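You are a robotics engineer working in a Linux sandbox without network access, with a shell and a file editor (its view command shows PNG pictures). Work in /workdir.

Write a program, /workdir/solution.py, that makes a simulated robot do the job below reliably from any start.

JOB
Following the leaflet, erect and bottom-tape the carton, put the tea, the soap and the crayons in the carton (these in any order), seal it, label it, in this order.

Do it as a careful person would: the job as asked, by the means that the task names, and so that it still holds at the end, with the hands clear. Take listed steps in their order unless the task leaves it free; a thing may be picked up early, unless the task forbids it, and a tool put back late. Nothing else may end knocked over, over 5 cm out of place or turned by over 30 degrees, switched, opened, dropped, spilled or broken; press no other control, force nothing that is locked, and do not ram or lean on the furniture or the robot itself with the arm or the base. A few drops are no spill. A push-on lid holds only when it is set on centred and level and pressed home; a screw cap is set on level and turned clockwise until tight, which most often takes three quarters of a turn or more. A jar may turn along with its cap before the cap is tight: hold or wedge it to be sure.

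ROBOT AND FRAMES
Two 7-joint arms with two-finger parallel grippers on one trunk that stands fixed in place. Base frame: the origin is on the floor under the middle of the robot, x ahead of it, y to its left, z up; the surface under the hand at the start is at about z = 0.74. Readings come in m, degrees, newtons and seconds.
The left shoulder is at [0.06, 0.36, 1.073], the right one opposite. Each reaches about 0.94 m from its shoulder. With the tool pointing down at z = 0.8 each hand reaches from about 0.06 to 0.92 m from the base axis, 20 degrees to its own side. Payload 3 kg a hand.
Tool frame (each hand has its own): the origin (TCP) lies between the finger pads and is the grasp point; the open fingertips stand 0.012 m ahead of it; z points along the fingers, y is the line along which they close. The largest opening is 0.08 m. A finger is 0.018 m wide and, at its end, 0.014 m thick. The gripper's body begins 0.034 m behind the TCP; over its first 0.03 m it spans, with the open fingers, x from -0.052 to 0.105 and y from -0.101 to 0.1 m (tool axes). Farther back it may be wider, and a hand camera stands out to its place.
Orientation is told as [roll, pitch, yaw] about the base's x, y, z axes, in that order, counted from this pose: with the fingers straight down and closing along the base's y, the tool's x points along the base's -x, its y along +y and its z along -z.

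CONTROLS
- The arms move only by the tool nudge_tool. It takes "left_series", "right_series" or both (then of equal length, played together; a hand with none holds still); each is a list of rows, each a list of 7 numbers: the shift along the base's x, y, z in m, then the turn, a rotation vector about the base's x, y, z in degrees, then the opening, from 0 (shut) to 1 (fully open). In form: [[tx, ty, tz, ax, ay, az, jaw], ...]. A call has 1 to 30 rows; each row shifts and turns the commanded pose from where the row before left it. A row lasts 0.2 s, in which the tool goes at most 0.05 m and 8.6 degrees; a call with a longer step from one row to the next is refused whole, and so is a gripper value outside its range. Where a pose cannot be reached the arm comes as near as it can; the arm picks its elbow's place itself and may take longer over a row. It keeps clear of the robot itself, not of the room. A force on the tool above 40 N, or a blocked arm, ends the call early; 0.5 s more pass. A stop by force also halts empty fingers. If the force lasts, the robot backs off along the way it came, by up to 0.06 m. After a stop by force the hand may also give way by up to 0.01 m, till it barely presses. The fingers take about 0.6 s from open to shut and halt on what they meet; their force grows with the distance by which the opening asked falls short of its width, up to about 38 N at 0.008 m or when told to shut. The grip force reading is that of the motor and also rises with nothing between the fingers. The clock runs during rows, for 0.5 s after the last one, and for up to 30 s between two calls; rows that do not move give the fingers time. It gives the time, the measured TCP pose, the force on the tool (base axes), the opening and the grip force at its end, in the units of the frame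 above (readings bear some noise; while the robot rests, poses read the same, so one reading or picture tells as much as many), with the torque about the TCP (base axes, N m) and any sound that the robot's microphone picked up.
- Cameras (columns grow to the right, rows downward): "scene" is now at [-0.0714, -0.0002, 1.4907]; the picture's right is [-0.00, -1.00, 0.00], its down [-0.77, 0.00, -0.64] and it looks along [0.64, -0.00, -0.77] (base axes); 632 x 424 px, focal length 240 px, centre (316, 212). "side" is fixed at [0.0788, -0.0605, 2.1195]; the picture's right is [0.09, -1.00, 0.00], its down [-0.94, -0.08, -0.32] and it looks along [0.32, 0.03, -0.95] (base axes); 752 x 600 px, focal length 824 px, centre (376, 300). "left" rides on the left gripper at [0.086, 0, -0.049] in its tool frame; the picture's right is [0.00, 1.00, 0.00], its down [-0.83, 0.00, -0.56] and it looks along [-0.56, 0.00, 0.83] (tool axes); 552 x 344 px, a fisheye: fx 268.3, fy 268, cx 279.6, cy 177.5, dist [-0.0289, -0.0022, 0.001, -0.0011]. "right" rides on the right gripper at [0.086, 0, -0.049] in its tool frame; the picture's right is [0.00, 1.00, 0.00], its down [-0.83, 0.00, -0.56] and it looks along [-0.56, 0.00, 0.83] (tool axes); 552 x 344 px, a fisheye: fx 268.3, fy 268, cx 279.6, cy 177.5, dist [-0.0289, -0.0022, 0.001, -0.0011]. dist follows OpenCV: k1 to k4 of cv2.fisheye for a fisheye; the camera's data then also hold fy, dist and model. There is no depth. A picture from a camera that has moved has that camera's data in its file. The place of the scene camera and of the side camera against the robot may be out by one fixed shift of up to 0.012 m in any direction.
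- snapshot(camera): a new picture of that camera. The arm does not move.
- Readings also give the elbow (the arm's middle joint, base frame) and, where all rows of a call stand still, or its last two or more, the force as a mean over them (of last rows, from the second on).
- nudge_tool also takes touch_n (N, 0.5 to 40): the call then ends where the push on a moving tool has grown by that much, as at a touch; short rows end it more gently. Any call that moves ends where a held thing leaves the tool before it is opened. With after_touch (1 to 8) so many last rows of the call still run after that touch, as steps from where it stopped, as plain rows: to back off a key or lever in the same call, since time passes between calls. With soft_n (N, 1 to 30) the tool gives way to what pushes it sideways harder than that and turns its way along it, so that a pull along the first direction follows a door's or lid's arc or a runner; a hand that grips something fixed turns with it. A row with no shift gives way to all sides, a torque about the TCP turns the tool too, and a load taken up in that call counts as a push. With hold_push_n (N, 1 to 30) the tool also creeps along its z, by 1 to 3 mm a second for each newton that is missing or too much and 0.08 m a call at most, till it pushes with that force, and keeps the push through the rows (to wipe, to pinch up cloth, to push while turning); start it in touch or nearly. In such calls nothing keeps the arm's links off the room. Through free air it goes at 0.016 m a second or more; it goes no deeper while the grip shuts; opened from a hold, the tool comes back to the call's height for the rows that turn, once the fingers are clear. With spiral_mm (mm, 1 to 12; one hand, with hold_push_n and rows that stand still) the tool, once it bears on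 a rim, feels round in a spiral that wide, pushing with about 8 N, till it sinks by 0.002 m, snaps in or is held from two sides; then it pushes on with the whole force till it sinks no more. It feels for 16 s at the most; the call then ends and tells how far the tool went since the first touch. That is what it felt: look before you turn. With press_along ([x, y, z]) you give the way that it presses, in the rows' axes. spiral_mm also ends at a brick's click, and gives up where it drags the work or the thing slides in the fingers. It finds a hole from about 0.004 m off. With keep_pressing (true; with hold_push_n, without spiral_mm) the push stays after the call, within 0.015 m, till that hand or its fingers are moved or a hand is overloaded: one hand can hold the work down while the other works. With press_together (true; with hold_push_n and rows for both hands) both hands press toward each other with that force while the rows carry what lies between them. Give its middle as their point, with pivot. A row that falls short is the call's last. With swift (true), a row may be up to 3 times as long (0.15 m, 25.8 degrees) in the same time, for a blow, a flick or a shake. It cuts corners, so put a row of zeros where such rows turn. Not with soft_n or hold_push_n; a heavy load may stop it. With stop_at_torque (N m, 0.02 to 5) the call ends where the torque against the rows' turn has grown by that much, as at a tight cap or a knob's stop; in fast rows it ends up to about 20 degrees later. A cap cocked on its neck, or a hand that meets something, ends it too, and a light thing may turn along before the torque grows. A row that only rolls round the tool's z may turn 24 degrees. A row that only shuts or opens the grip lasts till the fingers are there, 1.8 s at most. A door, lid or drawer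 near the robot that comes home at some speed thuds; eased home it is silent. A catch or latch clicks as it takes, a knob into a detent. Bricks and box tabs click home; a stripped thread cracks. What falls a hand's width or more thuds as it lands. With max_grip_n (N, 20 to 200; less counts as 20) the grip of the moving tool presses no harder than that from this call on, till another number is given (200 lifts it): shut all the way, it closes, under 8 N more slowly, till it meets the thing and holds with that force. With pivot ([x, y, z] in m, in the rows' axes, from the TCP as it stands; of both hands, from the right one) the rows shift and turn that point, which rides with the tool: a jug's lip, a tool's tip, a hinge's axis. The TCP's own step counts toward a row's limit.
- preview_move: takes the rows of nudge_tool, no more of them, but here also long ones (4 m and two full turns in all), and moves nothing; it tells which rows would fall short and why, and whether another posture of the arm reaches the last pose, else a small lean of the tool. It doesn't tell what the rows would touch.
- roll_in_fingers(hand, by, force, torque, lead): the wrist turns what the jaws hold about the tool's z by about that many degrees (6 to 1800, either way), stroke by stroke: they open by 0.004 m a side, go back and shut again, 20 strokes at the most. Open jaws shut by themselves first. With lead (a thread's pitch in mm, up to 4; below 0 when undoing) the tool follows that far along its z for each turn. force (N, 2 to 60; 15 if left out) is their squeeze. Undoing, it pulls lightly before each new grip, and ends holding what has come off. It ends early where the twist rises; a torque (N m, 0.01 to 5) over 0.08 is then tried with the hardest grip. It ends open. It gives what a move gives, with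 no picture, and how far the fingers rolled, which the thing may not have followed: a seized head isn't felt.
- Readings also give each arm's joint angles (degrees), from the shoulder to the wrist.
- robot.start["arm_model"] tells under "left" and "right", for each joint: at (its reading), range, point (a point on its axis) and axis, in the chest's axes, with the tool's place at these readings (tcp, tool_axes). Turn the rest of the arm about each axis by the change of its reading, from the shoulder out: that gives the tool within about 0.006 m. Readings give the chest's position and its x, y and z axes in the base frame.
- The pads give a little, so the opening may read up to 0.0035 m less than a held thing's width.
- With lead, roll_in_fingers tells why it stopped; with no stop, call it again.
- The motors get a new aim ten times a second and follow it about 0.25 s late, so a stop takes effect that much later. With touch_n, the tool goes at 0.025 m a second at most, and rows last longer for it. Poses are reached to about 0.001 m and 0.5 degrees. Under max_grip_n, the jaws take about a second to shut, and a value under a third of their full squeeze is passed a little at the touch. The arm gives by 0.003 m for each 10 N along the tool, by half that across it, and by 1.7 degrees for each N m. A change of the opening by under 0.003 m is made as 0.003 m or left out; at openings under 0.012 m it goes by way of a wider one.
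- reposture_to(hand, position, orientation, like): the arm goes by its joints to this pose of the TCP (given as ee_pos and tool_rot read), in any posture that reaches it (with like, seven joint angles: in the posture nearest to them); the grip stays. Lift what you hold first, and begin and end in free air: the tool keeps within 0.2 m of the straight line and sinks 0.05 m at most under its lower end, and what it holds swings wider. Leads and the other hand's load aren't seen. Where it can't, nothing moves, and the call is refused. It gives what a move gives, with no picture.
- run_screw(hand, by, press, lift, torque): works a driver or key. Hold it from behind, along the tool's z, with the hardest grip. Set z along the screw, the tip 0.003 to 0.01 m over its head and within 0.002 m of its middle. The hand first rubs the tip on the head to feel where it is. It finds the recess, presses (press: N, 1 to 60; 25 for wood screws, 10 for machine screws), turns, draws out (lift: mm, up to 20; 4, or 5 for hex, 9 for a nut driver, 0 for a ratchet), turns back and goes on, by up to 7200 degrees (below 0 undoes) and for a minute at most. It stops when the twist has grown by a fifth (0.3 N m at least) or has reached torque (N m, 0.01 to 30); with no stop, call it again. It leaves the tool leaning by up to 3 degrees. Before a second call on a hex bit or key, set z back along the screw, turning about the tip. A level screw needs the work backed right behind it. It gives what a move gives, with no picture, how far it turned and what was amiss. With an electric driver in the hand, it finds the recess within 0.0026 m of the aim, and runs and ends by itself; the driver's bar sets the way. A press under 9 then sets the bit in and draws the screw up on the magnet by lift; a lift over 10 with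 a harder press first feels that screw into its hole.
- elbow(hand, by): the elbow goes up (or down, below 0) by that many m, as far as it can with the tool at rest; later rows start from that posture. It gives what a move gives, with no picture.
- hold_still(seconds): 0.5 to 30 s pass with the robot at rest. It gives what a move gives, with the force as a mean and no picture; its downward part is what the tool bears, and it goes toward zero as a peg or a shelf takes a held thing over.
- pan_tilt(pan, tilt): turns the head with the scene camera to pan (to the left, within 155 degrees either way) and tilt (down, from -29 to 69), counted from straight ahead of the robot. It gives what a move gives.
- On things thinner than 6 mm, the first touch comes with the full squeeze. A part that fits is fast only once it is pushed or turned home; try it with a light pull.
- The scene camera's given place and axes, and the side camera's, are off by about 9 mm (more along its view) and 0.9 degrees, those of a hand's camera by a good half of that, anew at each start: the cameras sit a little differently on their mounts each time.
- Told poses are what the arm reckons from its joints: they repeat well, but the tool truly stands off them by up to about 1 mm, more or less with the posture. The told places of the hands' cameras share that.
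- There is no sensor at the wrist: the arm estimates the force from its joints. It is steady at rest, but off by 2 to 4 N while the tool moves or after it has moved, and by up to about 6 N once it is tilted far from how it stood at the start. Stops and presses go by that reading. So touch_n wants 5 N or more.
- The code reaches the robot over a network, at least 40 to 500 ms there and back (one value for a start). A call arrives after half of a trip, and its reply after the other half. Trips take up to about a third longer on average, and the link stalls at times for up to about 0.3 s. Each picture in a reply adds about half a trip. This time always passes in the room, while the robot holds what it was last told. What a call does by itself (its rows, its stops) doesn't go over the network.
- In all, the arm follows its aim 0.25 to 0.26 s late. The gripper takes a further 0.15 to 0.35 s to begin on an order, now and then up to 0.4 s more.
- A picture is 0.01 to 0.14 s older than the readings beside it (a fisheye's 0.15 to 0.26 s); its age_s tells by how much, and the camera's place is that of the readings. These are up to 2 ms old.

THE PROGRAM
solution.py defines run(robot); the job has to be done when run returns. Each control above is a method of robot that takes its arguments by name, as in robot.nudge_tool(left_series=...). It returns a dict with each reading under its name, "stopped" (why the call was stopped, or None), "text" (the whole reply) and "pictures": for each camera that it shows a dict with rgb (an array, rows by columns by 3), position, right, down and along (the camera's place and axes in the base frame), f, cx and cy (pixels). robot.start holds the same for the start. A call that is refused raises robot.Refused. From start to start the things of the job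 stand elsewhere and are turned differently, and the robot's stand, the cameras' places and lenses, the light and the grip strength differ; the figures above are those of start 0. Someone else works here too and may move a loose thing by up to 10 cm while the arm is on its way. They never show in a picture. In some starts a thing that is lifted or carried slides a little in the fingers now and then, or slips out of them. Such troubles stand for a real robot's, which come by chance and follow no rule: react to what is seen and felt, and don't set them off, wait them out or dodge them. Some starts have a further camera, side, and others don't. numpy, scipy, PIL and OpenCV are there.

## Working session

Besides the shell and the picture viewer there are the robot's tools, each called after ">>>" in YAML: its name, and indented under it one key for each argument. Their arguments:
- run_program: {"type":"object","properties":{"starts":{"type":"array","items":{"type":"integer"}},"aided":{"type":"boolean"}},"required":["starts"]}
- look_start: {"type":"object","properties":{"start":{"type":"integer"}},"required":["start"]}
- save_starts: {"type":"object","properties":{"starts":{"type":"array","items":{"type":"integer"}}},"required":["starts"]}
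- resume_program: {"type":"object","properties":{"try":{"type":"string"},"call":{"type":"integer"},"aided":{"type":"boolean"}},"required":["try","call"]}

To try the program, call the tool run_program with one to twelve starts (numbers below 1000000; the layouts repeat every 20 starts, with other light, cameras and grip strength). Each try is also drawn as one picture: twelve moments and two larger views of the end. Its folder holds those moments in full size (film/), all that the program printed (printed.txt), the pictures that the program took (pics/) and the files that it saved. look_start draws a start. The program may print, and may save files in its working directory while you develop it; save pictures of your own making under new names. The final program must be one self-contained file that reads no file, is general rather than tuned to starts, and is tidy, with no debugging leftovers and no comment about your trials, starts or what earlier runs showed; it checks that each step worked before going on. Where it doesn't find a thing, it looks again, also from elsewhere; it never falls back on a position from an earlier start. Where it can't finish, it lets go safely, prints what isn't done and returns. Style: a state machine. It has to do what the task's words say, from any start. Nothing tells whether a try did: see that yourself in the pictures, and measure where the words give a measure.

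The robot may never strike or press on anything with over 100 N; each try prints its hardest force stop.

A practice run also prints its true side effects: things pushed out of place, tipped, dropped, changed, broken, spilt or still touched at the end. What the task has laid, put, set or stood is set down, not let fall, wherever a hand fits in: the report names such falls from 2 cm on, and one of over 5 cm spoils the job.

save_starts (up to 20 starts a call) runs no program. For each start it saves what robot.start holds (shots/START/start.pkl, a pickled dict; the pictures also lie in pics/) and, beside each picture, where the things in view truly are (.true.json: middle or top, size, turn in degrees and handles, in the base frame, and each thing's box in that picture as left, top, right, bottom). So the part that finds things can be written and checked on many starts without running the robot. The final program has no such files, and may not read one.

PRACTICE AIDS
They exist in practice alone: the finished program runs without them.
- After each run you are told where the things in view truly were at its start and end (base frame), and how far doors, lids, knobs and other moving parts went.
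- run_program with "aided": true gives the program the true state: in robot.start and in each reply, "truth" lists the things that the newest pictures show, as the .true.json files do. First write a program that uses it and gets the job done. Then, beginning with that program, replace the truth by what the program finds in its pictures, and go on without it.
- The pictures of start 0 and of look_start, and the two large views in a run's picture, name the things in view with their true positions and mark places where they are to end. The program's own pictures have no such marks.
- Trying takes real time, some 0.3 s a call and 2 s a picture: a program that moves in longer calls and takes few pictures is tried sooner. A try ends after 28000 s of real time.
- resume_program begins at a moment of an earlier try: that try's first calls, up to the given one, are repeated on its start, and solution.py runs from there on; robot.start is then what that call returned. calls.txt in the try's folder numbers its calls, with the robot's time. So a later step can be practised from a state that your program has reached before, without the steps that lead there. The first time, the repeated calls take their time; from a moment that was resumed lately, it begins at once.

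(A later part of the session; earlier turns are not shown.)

```bash
cd /workdir && wc src/*.py dev/*.py && cat src/a_base.py
```

```text
   283   1354  11736 src/a_base.py
    59    269   2527 src/b_eyes.py
   309   2396  17298 src/c_plan.py
   305   1511  15916 src/d_job.py
    30    240   1756 dev/base0.py
   161   1499   9838 dev/base1.py
    45    131   2685 dev/cam.py
    35    317   2323 dev/dry.py
    34    262   2180 dev/e1.py
    15    168   1190 dev/e10.py
    18    175   1321 dev/e11.py
    16    183   1172 dev/e12.py
    33    380   2374 dev/e13.py
    17    178    906 dev/e14.py
    32    360   1861 dev/e15.py
    16    155    843 dev/e16.py
     9     58    418 dev/e17.py
    31    368   2152 dev/e18.py
    19    176   1142 dev/e19.py
    29    266   1728 dev/e2.py
    18    181   1101 dev/e20.py
    21    286   1615 dev/e21.py
    19    231   1392 dev/e22.py
    27    287   1733 dev/e23.py
     9    119    697 dev/e24.py
    16    172   1119 dev/e25.py
    15    194   1206 dev/e26.py
    11    137    861 dev/e27.py
    23    319   1910 dev/e28.py
    14    146    952 dev/e29.py
     9     47    375 dev/e3.py
    17    320   1820 dev/e30.py
    12    175   1020 dev/e31.py
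    19    141   1046 dev/e4.py
    16    171   1041 dev/e5.py
    19    158   1027 dev/e6.py
    23    182   1197 dev/e7.py
    20    174   1336 dev/e8.py
    15     83    806 dev/e9.py
    44    240   3326 dev/fake.py
    74    498   3939 dev/h_log.py
    62    743   5405 dev/h_truth.py
    16     70    929 dev/k1.py
    66    623   3813 dev/kin.py
    21     76   1115 dev/lay.py
    12     44    558 dev/mont.py
    36    169   3476 dev/p1.py
    10     83    820 dev/p2.py
    12     67    676 dev/pv.py
    24    143   1300 dev/rec.py
     7     30    284 dev/truth.py
    11    131    949 dev/x1.py
    24    174   1661 dev/x2.py
     8     81    622 dev/x3.py
  2246  17141 132493 total
"""Erects, bottom-tapes, packs, seals and labels a carton with two arms.

The job is a state machine (class Job). Every state measures what it works on with the hand
cameras, acts, checks the outcome and names the next state. Lengths are in m, angles in degrees.
"""
from collections import Counter, namedtuple
from itertools import combinations, product

import cv2
import numpy as np
from scipy.optimize import least_squares
from scipy.spatial.transform import Rotation

# ---------------------------------------------------------------------------- sizes of things

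TABLE = 0.74
LENGTH, WIDTH, CARD, FLAP = 0.204, 0.144, 0.0035, 0.071     # carton, between the middles of its walls
RIM = {'bottom': 0.172, 'top': 0.103}                       # height of the long hinges of the end that is up
FLAT = (0.344, 0.243)                                       # the carton as it lies folded
GOODS = {'tea': (0.075, 0.05, 0.06), 'soap': (0.085, 0.052, 0.034), 'crayons': (0.1, 0.048, 0.028)}
LABEL = (0.113, 0.066)
FEEDER = (0.118, 0.12, 0.075)
GUN_GRIP = np.array([-0.026, -0.016, 0.029])                # on the handle, from the lying gun's middle
ROLLER = np.array([0.168, -0.037, 0.0])                     # the gun's roller, from that grip
HANDS = ('left', 'right')
SIDE = {'left': 1, 'right': -1}

# ---------------------------------------------------------------------------- geometry

X, Y, UP = np.eye(3)
DOWN = np.diag([-1.0, 1.0, -1.0])                           # the tool's axes with the fingers straight down


def vec(*parts):
    return np.array(parts, float)


def unit(v):
    return v / np.maximum(np.linalg.norm(v, axis=-1, keepdims=True), 1e-12)


def sin(angle):
    return np.sin(np.radians(angle))


def cos(angle):
    return np.cos(np.radians(angle))


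def wrap(angle, period=360):
    return (angle + period / 2) % period - period / 2


def level(angle):
    """The level unit vector with this heading."""
    return vec(cos(angle), sin(angle), 0)


def heading_of(v):
    return np.degrees(np.arctan2(v[1], v[0]))


def turn(rotation_vector):
    return Rotation.from_rotvec(rotation_vector, degrees=True).as_matrix()


def turn_between(start, end):
    return Rotation.from_matrix(end @ start.T).as_rotvec(degrees=True)


class Spot:
    """A place on the table with a heading: a points ahead, n to the left. Calling it gives a point."""

    def __init__(self, x, y, heading):
        self.x, self.y, self.heading = x, y, heading
        self.origin, self.a, self.n = vec(x, y, TABLE), level(heading), level(heading + 90)
        self.axes = np.stack([self.a, self.n, UP], 1)

    def __call__(self, ahead=0.0, left=0.0, up=0.0):
        return self.origin + self.axes @ vec(ahead, left, up)

    def __repr__(self):
        return f'({self.x:.3f}, {self.y:.3f}) heading {self.heading:.1f}'

    def world(self, points):
        return self.origin + np.asarray(points) @ self.axes.T

    def local(self, points):
        return (points - self.origin) @ self.axes

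    def moved(self, ahead=0.0, left=0.0, by=0.0):
        return Spot(*self(ahead, left)[:2], self.heading + by)

    def toward(self, other, share):
        x, y, _ = self.origin + share * (other.origin - self.origin)
        return Spot(x, y, self.heading + share * wrap(other.heading - self.heading))

    def near(self, other, distance, angle, period=360):
        return (np.linalg.norm(self.origin - other.origin) < distance
                and abs(wrap(self.heading - other.heading, period)) < angle)


class Pose(namedtuple('Pose', 'p R jaw', defaults=[None])):
    """The TCP, the tool's axes and the opening (None: as it is)."""

    def shifted(self, by):
        return self._replace(p=self.p + by)

    def raised(self, by):
        return self.shifted(by * UP)

    def at_height(self, height):
        return self.raised(TABLE + height - self.p[2])

    def opened(self, jaw):
        return self._replace(jaw=jaw)


def tool_axes(z, x):
    z = unit(z)
    x = unit(x - z * (x @ z))
    return np.stack([x, np.cross(z, x), z], 1)


def leaning(toward, angle, camera_up=False):
    """Fingers tilted from straight down toward a level direction; the camera is behind or above them."""
    side = 1 if camera_up else -1
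    return tool_axes(toward * sin(angle) - UP * cos(angle), side * (toward * cos(angle) + UP * sin(angle)))


def touching(point, R, jaw=None, with_part=(0, 0, 0.012)):
    """The pose that brings a part of the hand (by default the fingertips) to a point."""
    return Pose(point - R @ vec(*with_part), R, jaw)


def looking(eye, target, ahead=None):
    """The pose that puts the hand's camera at eye, aimed at target, the fingers on the side ahead."""
    along = unit(target - eye)
    ahead = unit(along * vec(1, 1, 0)) if ahead is None else ahead
    down = unit(ahead - along * (ahead @ along))
    R = tool_axes(0.827 * along - 0.562 * down, -0.562 * along - 0.827 * down)
    return touching(eye, R, 1.0, (0.086, 0, -0.049))


# ---------------------------------------------------------------------------- moving the arms

class Trouble(Exception):
    """A step did not go as meant."""


class Arms:
    """Moves the hands through lists of poses and keeps the newest readings."""

    MIDDLE_YAW = {'left': -40, 'right': 25}     # a hand never turns through the yaw opposite to this
    PARK = {'left': looking(vec(0.38, 0.52, 1.24), vec(0.56, 0.42, TABLE), X),
            'right': looking(vec(0.38, -0.32, 1.24), vec(0.56, -0.22, TABLE), X)}

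    def __init__(self, robot):
        self.robot, self.reading, self.heard = robot, robot.start, ''
        self.aim = {h: self.pose(h).opened(min(1.0, self.width(h) / 0.08)) for h in HANDS}

    def pose(self, hand):
        R = Rotation.from_euler('xyz', self.reading[hand + '_tool_rot'], degrees=True).as_matrix() @ DOWN
        return Pose(vec(*self.reading[hand + '_ee_pos']), R)

    def width(self, hand):
        return self.reading[hand + '_width']

    def force(self, hand):
        return vec(*self.reading[hand + '_wrist_force'])

    def call(self, control, **arguments):
        self.reading = getattr(self.robot, control)(**arguments)
        self.heard += ' '.join(line for line in self.reading['text'].splitlines() if line.startswith('heard'))

    def wait(self, seconds):
        self.call('hold_still', seconds=seconds)

    def tilt_and_yaw(self, hand, R):
        axis = np.cross(-UP, R[:, 2])
        tilt = unit(axis) * np.degrees(np.arctan2(np.linalg.norm(axis), -R[2, 2]))
        yaw = heading_of(-turn(-tilt) @ R[:, 0])
        return vec(tilt[0], tilt[1], self.MIDDLE_YAW[hand] + wrap(yaw - self.MIDDLE_YAW[hand]))

    def between(self, hand, start, end, count):
        """count poses that lead from start to end, the tilt and the yaw changing evenly."""
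        a, b = self.tilt_and_yaw(hand, start.R), self.tilt_and_yaw(hand, end.R)
        jaw = start.jaw if end.jaw is None else end.jaw
        poses = []
        for share in np.arange(1, count + 1) / count:
            v = a + share * (b - a)
            poses.append(Pose(start.p + share * (end.p - start.p), turn(v * (1, 1, 0)) @ turn(v * UP) @ DOWN, jaw))
        return poses

    def go(self, left=(), right=(), step=0.04, exact=True):
        """Both hands pass their poses in time with each other, at most step a row."""
        ways = {h: list(way) for h, way in zip(HANDS, (left, right)) if len(way)}
        paths = {h: [self.aim[h]] for h in ways}
        for i in range(max(map(len, ways.values()))):
            ends = {h: way[min(i, len(way) - 1)] for h, way in ways.items()}
            count = 1
            for h, end in ends.items():
                start = paths[h][-1]
                change = self.tilt_and_yaw(h, end.R) - self.tilt_and_yaw(h, start.R)
                count = max(count, np.linalg.norm(end.p - start.p) / step, (np.hypot(*change[:2]) + abs(change[2])) / 8)
            for h, end in ends.items():
                paths[h] += self.between(h, paths[h][-1], end, int(np.ceil(count)))
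        self.follow({h: path[1:] for h, path in paths.items()}, exact)

    def follow(self, paths, exact):
        while any(paths.values()):
            series = {}
            for h in paths:
                part, paths[h] = [self.aim[h]] + paths[h][:30], paths[h][30:]
                series[h + '_series'] = [[*map(float, b.p - a.p), *map(float, turn_between(a.R, b.R)), float(b.jaw)]
                                         for a, b in zip(part, part[1:])]
                self.aim[h] = part[-1]
            self.call('nudge_tool', **series)
            if self.reading['stopped']:
                for h in HANDS:
                    self.aim[h] = self.pose(h).opened(self.aim[h].jaw)
                raise Trouble(self.reading['stopped'])
            short = [h for h in paths if any(key.startswith(h + ' hand out of reach') for key in self.reading)]
            for h in short:
                meant, self.aim[h] = self.aim[h], self.pose(h).opened(self.aim[h].jaw)
                miss = np.linalg.norm(meant.p - self.aim[h].p) + np.linalg.norm(turn_between(meant.R, self.aim[h].R)) / 500
                if exact and miss > 0.012:
                    raise Trouble(f'the {h} hand cannot reach its pose')
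            if short and any(paths.values()):
                self.go(**{h: path[:1] for h, path in paths.items()}, step=0.02, exact=False)

    def move(self, hand, *poses, **options):
        self.go(**{hand: poses}, **options)

    def grip(self, hand, jaw):
        self.move(hand, self.aim[hand].opened(jaw))
        return self.width(hand)

    def press(self, hand, pose, force):
        """Brings a hand down on something at about this pose, till it bears on it with that force."""
        self.move(hand, pose.raised(0.006), step=0.015)
        self.move(hand, pose.raised(-0.001), step=0.003)
        for _ in range(5):
            missing = force - self.force(hand)[2]
            if missing < 3:
                return
            self.move(hand, self.aim[hand].raised(-min(missing / 3500, 0.004)), step=0.002)
        raise Trouble(f'there is nothing under the {hand} hand')

    def travel(self, **goals):
        """Empty hands rise clear of everything on the table, turn apart from each other and go to their goals."""
        ways = {}
        for h, goal in goals.items():
            start = self.aim[h]
            high = [pose.at_height(max(0.33, pose.p[2] - TABLE)) for pose in (start, goal)]
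            half = self.between(h, *high, 2)[0]
            if np.linalg.norm(self.tilt_and_yaw(h, goal.R) - self.tilt_and_yaw(h, start.R)) > 100:
                half = half.shifted(0.5 * (self.PARK[h].p - half.p))
            ways[h] = [high[0], half, high[1], goal]
        self.go(**ways, exact=False)
        for h in goals:
            self.aim[h] = self.aim[h].shifted(0.5 * (self.pose(h).p - self.aim[h].p))    # sums of rows drift

    def park(self, *hands):
        """Takes hands out of the way, to where they overlook the table, with the elbows up."""
        hands = hands or HANDS
        away = [h for h in hands if np.linalg.norm(self.aim[h].p - self.PARK[h].p) > 0.005]
        if away:
            self.travel(**{h: self.PARK[h] for h in away})
        for h in hands:
            joints = self.reading[h + '_joint angles']
            if max(abs(joints[0]), abs(joints[2]), abs(joints[4])) > 35:
                self.straighten(h)

    def straighten(self, hand):
        try:
            self.call('reposture_to', hand=hand, position=list(self.reading[hand + '_ee_pos']),
                      orientation=list(self.reading[hand + '_tool_rot']), like=[5, 0, 0, 95, 0, 100, 5])
        except self.robot.Refused:
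            return
        self.aim[hand] = self.pose(hand).opened(self.aim[hand].jaw)
```

```bash
cd /workdir && cat src/b_eyes.py src/c_plan.py
```

```text
# ---------------------------------------------------------------------------- seeing

# flaps: how far the near, far, left and right flap of the end that is up are folded in.
Carton = namedtuple('Carton', 'box skew flaps end')


class Eyes:
    """Finds things with the hand cameras."""

    def __init__(self, robot, arms):
        self.robot, self.arms = robot, arms

    def picture(self, hand):
        return self.robot.snapshot(camera=hand)['pictures'][hand]

    def pictures_from(self, **poses):
        away = {h: pose for h, pose in poses.items() if np.linalg.norm(self.arms.aim[h].p - pose.p) > 0.03}
        if away:
            self.arms.travel(**away)
        return [self.picture(h) for h in poses]

    def calibrate(self):
        views = []
        for x, out, z, aim, roll in ((0.42, 0.1, 1.12, 0.62, 45), (0.3, -0.03, 1.08, 0.7, 0), (0.45, 0.05, 1.15, 0.62, -50),
                                     (0.58, 0.0, 1.22, 0.6, 0)):
            poses = {}
            for h, side in SIDE.items():
                y = 0.09 + side * 0.29
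                poses[h] = looking(vec(x, y + side * out, z), vec(aim, y - side * 0.1, TABLE), level(-side * roll))
            views.append(self.pictures_from(**poses))
        self.fit_mounts(views)

    def survey(self):
        return self.find_all(self.pictures_from(**Arms.PARK))

    def flat(self, guess):
        eyes = {h: guess(up=0.33) + side * 0.2 * Y - 0.14 * X for h, side in SIDE.items()}
        return self.fit_flat(self.pictures_from(**{h: looking(eye, guess() + 0.03 * X) for h, eye in eyes.items()}), guess)

    def carton(self, guess, hands):
        spot = Spot(guess.box.x, guess.box.y, 0)
        poses = {h: looking(spot(-0.15, SIDE[h] * 0.22, RIM[guess.end] + 0.25), spot(0.02, -SIDE[h] * 0.03, RIM[guess.end] - 0.04))
                 for h in hands}
        return self.fit_carton(self.pictures_from(**poses), guess)

    def good(self, name, guess):
        ahead = level(35 + wrap(guess.heading - 35, 180))
        return self.fit_good(self.pictures_from(right=looking(guess(up=0.28) - 0.1 * ahead, guess(), ahead)), name, guess)

    def gun(self, guess):
        return self.fit_gun(self.pictures_from(left=looking(guess(-0.1, 0, 0.27), guess(0.01), guess.a)), guess)

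    def gun_in_hand(self):
        return self.fit_slip([self.picture('left')], self.arms.pose('left'))

    def label(self, guess):
        return self.fit_label(self.pictures_from(right=looking(guess(-0.09, -0.03, 0.29), guess(-0.01, 0, FEEDER[2]), guess.a)), guess)


# ---------------------------------------------------------------------------- hand poses of the steps
# flat: the folded carton's middle, heading from its short panel to its long one; the bottom flaps are
# on its right. box: the standing carton's middle, heading along the seam; the front wall is on its left.

def pinning(flat, height):
    """The left fingertips on the short panel of the flat carton."""
    return touching(flat(-0.105, 0, height), leaning(flat.a, 33, True), 0.7, (-0.008, 0, 0.012))


def lifting_flap(flat, angle, radius):
    """One right pad against the edge of the long bottom flap, which has risen by angle."""
    tilt = np.interp(angle, (25, 65), (15, 25))
    edge = flat(0.049, -0.051 - radius * cos(angle), 0.009 + radius * sin(angle))
    return touching(edge, tool_axes(flat.n * sin(tilt) - UP * cos(tilt), flat.a), 0.75, (0, 0.03, 0.005))


def opening(stand, skew):
    """The right hand holds the standing tube by its back flap; a left finger swings the short wall out to skew."""
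    box = stand.moved(by=90 - skew / 2)
    wall, flap = level(box.heading + skew), UP * cos(28) - box.n * sin(28)
    corner = box(0.1) - 0.07 * wall
    pushed = corner + 0.115 * wall + 0.004 * level(box.heading + skew - 90) + 0.155 * UP
    held = corner - 0.08 * box.a - 0.002 * box.n + (RIM['bottom'] + 0.003) * UP + 0.047 * flap
    return (touching(pushed, leaning(-stand.n, 78, True), 1.0, (0, -0.04, 0.011)),
            Pose(held, tool_axes(-flap, -box.a), 0.0))


def squeezing(box, start_skew, skew, gap=0.0):
    """Shut fingertips on the tube's two sharp corners, as far apart as these are at skew."""
    line = unit(LENGTH * box.a + WIDTH * level(box.heading + start_skew))
    half = np.linalg.norm(0.2 * X + 0.14 * level(skew)) / 2 + 0.001 + gap
    facing = level(heading_of(line) + np.interp(skew, (110, 160), (0, 20)))
    return tuple(touching(box(up=0.15) + s * half * line, leaning(-s * facing, 80, True), 0.0) for s in (1, -1))


def holding_front_flap(box, skew):
    return Pose(box(up=RIM['bottom'] + 0.056) + WIDTH / 2 * level(box.heading + skew), leaning(box.a, 0))


def spreading(box, rim, side, angle):
    """Shut fingertips inside a long flap that leans outward by angle."""
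    radius = np.interp(angle, (80, 100), (0.056, 0.044))
    point = box(0, side * (0.069 + radius * sin(angle)), rim + radius * cos(angle))
    R = leaning(-side * box.n, np.interp(angle, (30, 80), (20, 0)))
    return touching(point, R, 0.0, (0.008 * np.clip((90 - angle) / 10, -1, 1), 0, 0.012))


def folding_end(box, rim, end, angle, radius, inward=-0.003):
    """Shut right fingertips on top of the edge of a short flap (end: 1 far, -1 near), folded in by angle."""
    ahead = end * (0.098 - radius * sin(angle) + 0.002 * cos(angle) - inward)
    return touching(box(ahead, 0.005, rim - 0.004 + radius * cos(angle) + CARD * sin(angle)), leaning(box.n, 0), 0.0)


def holding_ends(box, rim, depth):
    """The open right fingers on both short flaps."""
    return touching(box(0, -0.045, rim - depth), leaning(box.n, 0), 1.0)


def folding_side(box, rim, side, angle):
    """Shut fingertips outside a long flap that is folded in by angle."""
    radius, tilt = np.interp(angle, (-30, 50), (0.066, 0.05)), np.interp(angle, (-70, -40, 0, 60), (70, 82, 70, 62))
    point = box(0, side * (0.07 - radius * sin(angle) + CARD * cos(angle)), rim + radius * cos(angle) + CARD * sin(angle))
    part = (-0.008 * np.clip((angle + tilt - 90) / 20, -1, 1), 0, 0.012)
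    return touching(point, leaning(-side * box.n, tilt, True), 0.0, part)


def beside_flap(box, rim, side, angle):
    return folding_side(box, rim, side, angle).shifted(side * 0.025 * box.n)


def holding_seam(box, rim, depth):
    """The right fingers on both long flaps at the far end."""
    return touching(box(0.062, 0, rim + CARD - depth), leaning(level(box.heading + 140), 30), 0.9, (0.006, 0, 0.012))


def holding_lid(box, rim, depth):
    """The right fingers on the near right corner of the shut flaps."""
    return touching(box(-0.06, -0.045, rim + CARD - depth), leaning(box.n, 20), 0.3, (0.008, 0, 0.012))


# The roller's way as (ahead, height over the rim, the gun's dip, share of the twist). On a wall the hand is
# twisted against the handle, which turns a little between the pads and so presses the roller on like a spring.
# Raising the gun at the far wall brings the blade to the tape.
TAPE_START = ((-0.05, 0.11, 90, 0), (-0.125, 0.09, 96, 0), (-0.126, -0.047, 96, 0))
TAPE_NEAR = ((-0.108, -0.047, 96, 0), (-0.108, -0.047, 96, 0.7), (-0.108, -0.002, 96, 0.7), (-0.108, 0.003, 98, 0.1),
             (-0.106, 0.013, 100, 0), (-0.098, 0.018, 102, 0), (-0.091, 0.016, 103, 0), (-0.088, 0.011, 103, 0),
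             (-0.045, 0.011, 112, 0))
TAPE_TOP = ((-0.02, 0.011, 102, 0), (0.0, 0.011, 90, 0), (0.05, 0.011, 70, 0), (0.097, 0.007, 55, 0))
TAPE_FAR = ((0.105, 0.013, 50, 0), (0.119, 0.012, 40, 0), (0.122, -0.008, 32, 0), (0.114, -0.008, 32, 0),
            (0.114, -0.008, 32, -1), (0.114, -0.047, 34, -1))
TAPE_CUT = ((0.114, -0.047, 46, -1), (0.114, -0.047, 52, -1), (0.119, -0.047, 64, -1))
TAPE_END = ((0.119, -0.047, 64, 0), (0.135, -0.04, 70, 0), (0.135, 0.08, 80, 0))


def taping(box, rim, way, slip=(0, 0, 0), twist=10):
    """The left hand's poses that take the gun's roller along a way. slip: how the gun has moved between the pads."""
    poses = []
    for ahead, height, dip, share in way:
        nose = -cos(dip) * box.a - sin(dip) * UP
        grip = box(ahead, 0, rim + height) - np.stack([nose, np.cross(box.n, nose), box.n], 1) @ ROLLER
        R = tool_axes(-box.n, nose) @ turn(UP * share * twist) @ turn(Y * slip[2])
        poses.append(touching(grip, R, None, (slip[0], 0, slip[1])))
    return poses


def gripping_gun(gun, rolled=0.0):
    """The left hand on the handle of the gun, which lies on the table or is rolled up on the rim of its roll."""
    rim, roll = gun(0.046, 0.061), turn(-rolled * gun.a)
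    return Pose(rim + roll @ (gun(*GUN_GRIP) - rim), roll @ tool_axes(-UP, gun.a))


def clamping(box, side, turned, gap, lift=0.0):
    """Open fingertips gap off a long wall of the carton, which is turned by 0 to 180 from bottom up to upright."""
    slant = np.interp(turned, (0, 180), (35, -25))
    low = 0.105 if turned < 90 else RIM['bottom'] + CARD - 0.105
    height = 0.18 * sin(turned) + low * abs(cos(turned)) ** 1.5 + lift
    point = box(0, side * ((WIDTH + CARD) / 2 + gap + 0.008 * abs(sin(slant))), height)
    return touching(point, turn(box.n * turned) @ leaning(-side * box.n, 90 - slant), 1.0)


# The hand does not fit into the carton. So a low thing that goes on its floor is taken at one end and
# aslant, and hangs down to the floor when the hand stands upright; the crayons go on the soap.
Packing = namedtuple('Packing', 'off_centre tilt over_top ahead yaw')
PACKING = {'tea': Packing(0.014, 0, 0.002, -0.04, 180),
           'soap': Packing(0.033, 25, 0.001, 0.02, 0),
           'crayons': Packing(0.006, 0, 0.001, 0.035, 0)}


def gripping_good(name, spot, off_centre=0.0, tilt=0.0, over_top=-0.003, roll=0.0):
    _, width, height = GOODS[name]
    R = turn(spot.a * roll) @ leaning(spot.a, tilt)
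    return Pose(spot(-off_centre, 0, height + over_top), R, (width + 0.016 + abs(roll) * 0.0003) / 0.08)


def holding_label(label, ahead, height, jaw=None):
    """The right hand from the near right, with the label sloping down and away from between its fingers."""
    slope = unit(label.a - UP)
    return Pose(label(ahead, -0.004, height), tool_axes(slope + label.n, label.n), jaw)


def laying_label(label, lid, laid):
    """The right hand's pose when that much of the label's length lies on the lid."""
    free = (LABEL[0] - 0.008 - laid) * cos(45)
    return holding_label(label, LABEL[0] / 2 - laid - free, lid + free)


def pressing_label(label, ahead, left, height):
    return touching(label(ahead, left, height), leaning(-label.n, 30), 0.0, (0.008, 0, 0.012))


# ---------------------------------------------------------------------------- room and reach

class Block:
    """The room that a thing takes; its near face may lean back by slope."""

    def __init__(self, spot, size, slope=0.0):
        self.spot, self.size, self.slope = spot, size, slope

    def gap(self, balls):
        """How far the nearest of some balls (x, y, z, radius) keeps off."""
        a, n, z = np.moveaxis(self.spot.local(balls[..., :3]), -1, 0)
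        length, width, height = self.size
        front = (self.slope * z - a - length / 2) / np.hypot(1, self.slope)
        out = np.stack([np.maximum(front, a - length / 2), abs(n) - width / 2, z - height])
        return (np.linalg.norm(np.maximum(out, 0), axis=0) + np.minimum(out.max(0), 0) - balls[..., 3]).min(-1)


def gun_blocks(gun):
    return [Block(gun.moved(-0.08, -0.016), (0.14, 0.024, 0.042)), Block(gun.moved(0.046, 0.008), (0.105, 0.11, 0.058)),
            Block(gun.moved(0.125, -0.04), (0.06, 0.05, 0.058))]


def hand_balls(pose):
    """The hand as balls (x, y, z, radius)."""
    half = 0.04 * (pose.jaw or 0)
    balls = [(0, y, z, r) for y in np.linspace(-0.08, 0.08, 7) for z, r in ((-0.056, 0.023), (-0.087, 0.026))]
    balls += [(-0.032, 0, -0.063, 0.027), (0.09, 0, -0.068, 0.022), (0, 0, -0.15, 0.046), (0, 0, -0.235, 0.05)]
    balls += [(0, s * (half + y), z, r) for s in (1, -1) for y, z, r in ((0.007, 0.004, 0.008), (0.016, -0.022, 0.011))]
    balls = np.array(balls)
    return np.c_[pose.p + balls[:, :3] @ pose.R.T, balls[:, 3]]


def sheet(spot, length, width, height=0.0):
    """Points (balls without size) all over a level rectangle."""
    grid = product(*(np.linspace(-side / 2, side / 2, int(side / 0.06) + 2) for side in (length, width)))
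    return np.array([(*spot(a, n, height), 0) for a, n in grid])


def spread_over(places, balls):
    """A copy of the balls for each of the places."""
    return np.c_[places, np.zeros(len(places))][:, None] + balls


def strain(hand, p, R):
    """0 where an arm with its elbow up takes a pose with ease, about 1 at the end of its reach or of its last joint."""
    shoulder, flange = vec(0.06, 0.36 * SIDE[hand], 1.073), p - 0.207 * R[:, 2]
    wrist = flange
    for _ in range(4):
        reach = np.linalg.norm(wrist - shoulder, axis=-1, keepdims=True)
        out = (wrist - shoulder) / reach
        along = np.clip((reach ** 2 + 0.327 ** 2 - 0.393 ** 2) / (2 * reach), -0.3, 0.32)
        elbow = shoulder + along * out + np.sqrt(0.327 ** 2 - along ** 2) * unit(UP - out * out[..., 2:])
        back = unit((elbow - wrist) @ R[:, :2])
        wrist = flange + 0.088 * back @ R[:, :2].T
    reach = np.linalg.norm(wrist - shoulder, axis=-1)
    last_joint = wrap(SIDE[hand] * np.degrees(np.arctan2(back[..., 1], back[..., 0])) + 45)
    return np.max([(reach - 0.62) / 0.09, (0.27 - reach) / 0.08, (abs(last_joint) - 135) / 30, 0 * reach], 0)


class Layout:
    """What stands where on the table, and the choice of places to work in."""

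    def __init__(self, table, leaflet, label, gun, goods):
        self.table, self.gun, self.label, self.goods = table, gun, label, goods
        self.leaflet = Block(leaflet, (0.193, 0.42, 0.265), 0.5)
        self.work = self.stand = self.swept = None

    def fixed_blocks(self):
        return [self.leaflet, Block(self.label.moved(0.026), FEEDER)]

    def blocks(self, without=None):
        return (self.fixed_blocks() + gun_blocks(self.gun)
                + [Block(spot, GOODS[name]) for name, spot in self.goods.items() if name != without])

    def gap(self, balls, without=None):
        return np.min([block.gap(balls) for block in self.blocks(without)], 0)

    def inside_table(self, points):
        """How far points lie within the table's outline."""
        sides = unit(np.roll(self.table, -1, 0) - self.table)
        inward = np.c_[-sides[:, 1], sides[:, 0]]
        return (points[..., :2] @ inward.T - (self.table * inward).sum(1)).min(-1)

    def place_costs(self, places, empty_handed, with_gun, card, footprint):
        """How cramped some steps, given about the base's axis, are at each place; and the room that they sweep."""
        low = np.vstack([card] + [hand_balls(pose) for _, pose in empty_handed])
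        swept = np.vstack([low] + [hand_balls(pose) for _, pose in with_gun])
        gaps = [block.gap(spread_over(places, swept)) for block in self.fixed_blocks()]
        gaps += [block.gap(spread_over(places, low)) for block in gun_blocks(self.gun)]
        gaps.append(self.inside_table(spread_over(places, footprint)).min(1) + 0.01)
        worries = [np.maximum(1 - gap / 0.04, 0) for gap in gaps]
        worries += [strain(hand, places + pose.p, pose.R) for hand, pose in empty_handed + with_gun]
        return np.sum(np.array(worries) ** 4, 0), swept

    def choose_places(self, flat):
        """Where to open the carton (stand) and where to do the rest (work), for most room and reach."""
        places = np.array([(x, y, 0) for x in np.arange(0.34, 0.66, 0.01) for y in np.arange(-0.1, 0.35, 0.01)])
        places = places[self.inside_table(places) > 0.09]
        if not len(places):
            raise Trouble('there is no place to work on the table')
        distance = np.linalg.norm((places - flat.origin)[:, :2], axis=1)
        choices = []
        for heading in range(-45, 6, 5):
            box = Spot(0, 0, heading)
            poses = [(h, clamping(box, s, turned, 0.02)) for h, s in SIDE.items() for turned in (0, 30, 150, 180)]
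            poses += [(h, beside_flap(box, RIM['top'], s, -80)) for h, s in SIDE.items()]
            poses += [('right', folding_end(box, RIM['bottom'], 1, 0, FLAP)), ('right', laying_label(box, RIM['top'], 0.02))]
            with_gun = [('left', pose) for rim in RIM.values() for pose in taping(box, rim, TAPE_START[1:] + TAPE_FAR[2::3])]
            with_gun.append(('right', holding_seam(box, RIM['top'], 0)))
            cost, swept = self.place_costs(places, poses, with_gun, sheet(box, 0.21, 0.27, 0.075), sheet(box, LENGTH, WIDTH))
            cost += 0.3 * distance + 0.002 * abs(heading)
            choices.append((cost.min(), places[cost.argmin()], heading, swept))
        _, place, heading, swept = min(choices, key=lambda choice: choice[0])
        self.work, self.swept = Spot(*place[:2], heading), swept + (*place, 0)

        stand = Spot(0, 0, 0)
        lying, tube = stand.moved(by=-90), stand.moved(by=72)
        pairs = [(pinning(lying, 0.01), lifting_flap(lying, 0, 0.08)), opening(stand, 0), opening(stand, 90),
                 squeezing(tube, 36, 36, 0.03), squeezing(tube, 36, 130)]
        card = np.vstack([sheet(Spot(0, 0, flat.heading).toward(lying, share), *FLAT) for share in np.linspace(0, 1, 13)])
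        poses = [item for pair in pairs for item in zip(HANDS, pair)]
        cost, swept = self.place_costs(places, poses, [], card, sheet(stand, 0.24, 0.1))
        place = places[np.argmin(cost + 0.2 * distance + 0.4 * np.linalg.norm(places - place, axis=1))]
        self.stand = Spot(*place[:2], 0)
        slide = [sheet(flat.toward(Spot(*place[:2], flat.heading), share), *FLAT) for share in (0, 0.5)]
        self.swept = np.vstack([self.swept, swept + (*place, 0)] + slide)

    def in_the_way(self):
        return [name for name, spot in self.goods.items() if Block(spot, GOODS[name]).gap(self.swept) < 0.025]

    def best_grip(self, name, spot, styles):
        """Of some ways to grip a good, from either end: the first with room for the hand, and that room."""
        choices = []
        for rank, (style, by) in enumerate(product(styles, (0, 180))):
            pose = gripping_good(name, spot.moved(by=by), *style)
            room = self.gap(np.vstack([hand_balls(pose), hand_balls(pose.raised(0.1))]), name)
            yaw = abs(wrap(spot.heading + by - 35))
            cost = -min(room, 0.008) + 1e-4 * (rank // 2) + 2e-5 * yaw + 0.005 * strain('right', pose.p, pose.R) ** 4
            choices.append((cost, pose, spot.moved(by=by), room))
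        return min(choices, key=lambda choice: choice[0])[1:]

    def free_place(self, name):
        """A spot for a good, out of the way of the work and with room to take it up again."""
        places = np.array([(x, y, 0) for x in np.arange(0.25, 0.85, 0.01) for y in np.arange(-0.6, 0.4, 0.01)])
        low = self.swept[self.swept[:, 2] - self.swept[:, 3] < TABLE + GOODS[name][2] + 0.025]
        work_gap = (np.linalg.norm(places[:, None, :2] - low[:, :2], axis=2) - low[:, 3]).min(1) - 0.055
        choices = []
        for heading in range(-30, 121, 30):
            spot = Spot(0, 0, heading)
            body = spread_over(places, sheet(spot, *GOODS[name][:2]))
            poses = gripping_good(name, spot), gripping_good(name, spot, *PACKING[name][:3])
            room = np.min([work_gap - 0.02, self.gap(body, name), self.inside_table(body).min(1) - 0.01,
                           self.gap(spread_over(places, np.vstack([*map(hand_balls, poses)])), name) + 0.01], 0)
            cost = (-np.minimum(room, 0.03) + 0.02 * strain('right', places + poses[0].p, poses[0].R) ** 4
                    + 0.01 * np.linalg.norm((places - self.goods[name].origin)[:, :2], axis=1))
            choices.append((cost.min(), Spot(*places[cost.argmin(), :2], heading)))
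        return min(choices, key=lambda choice: choice[0])[1]
```

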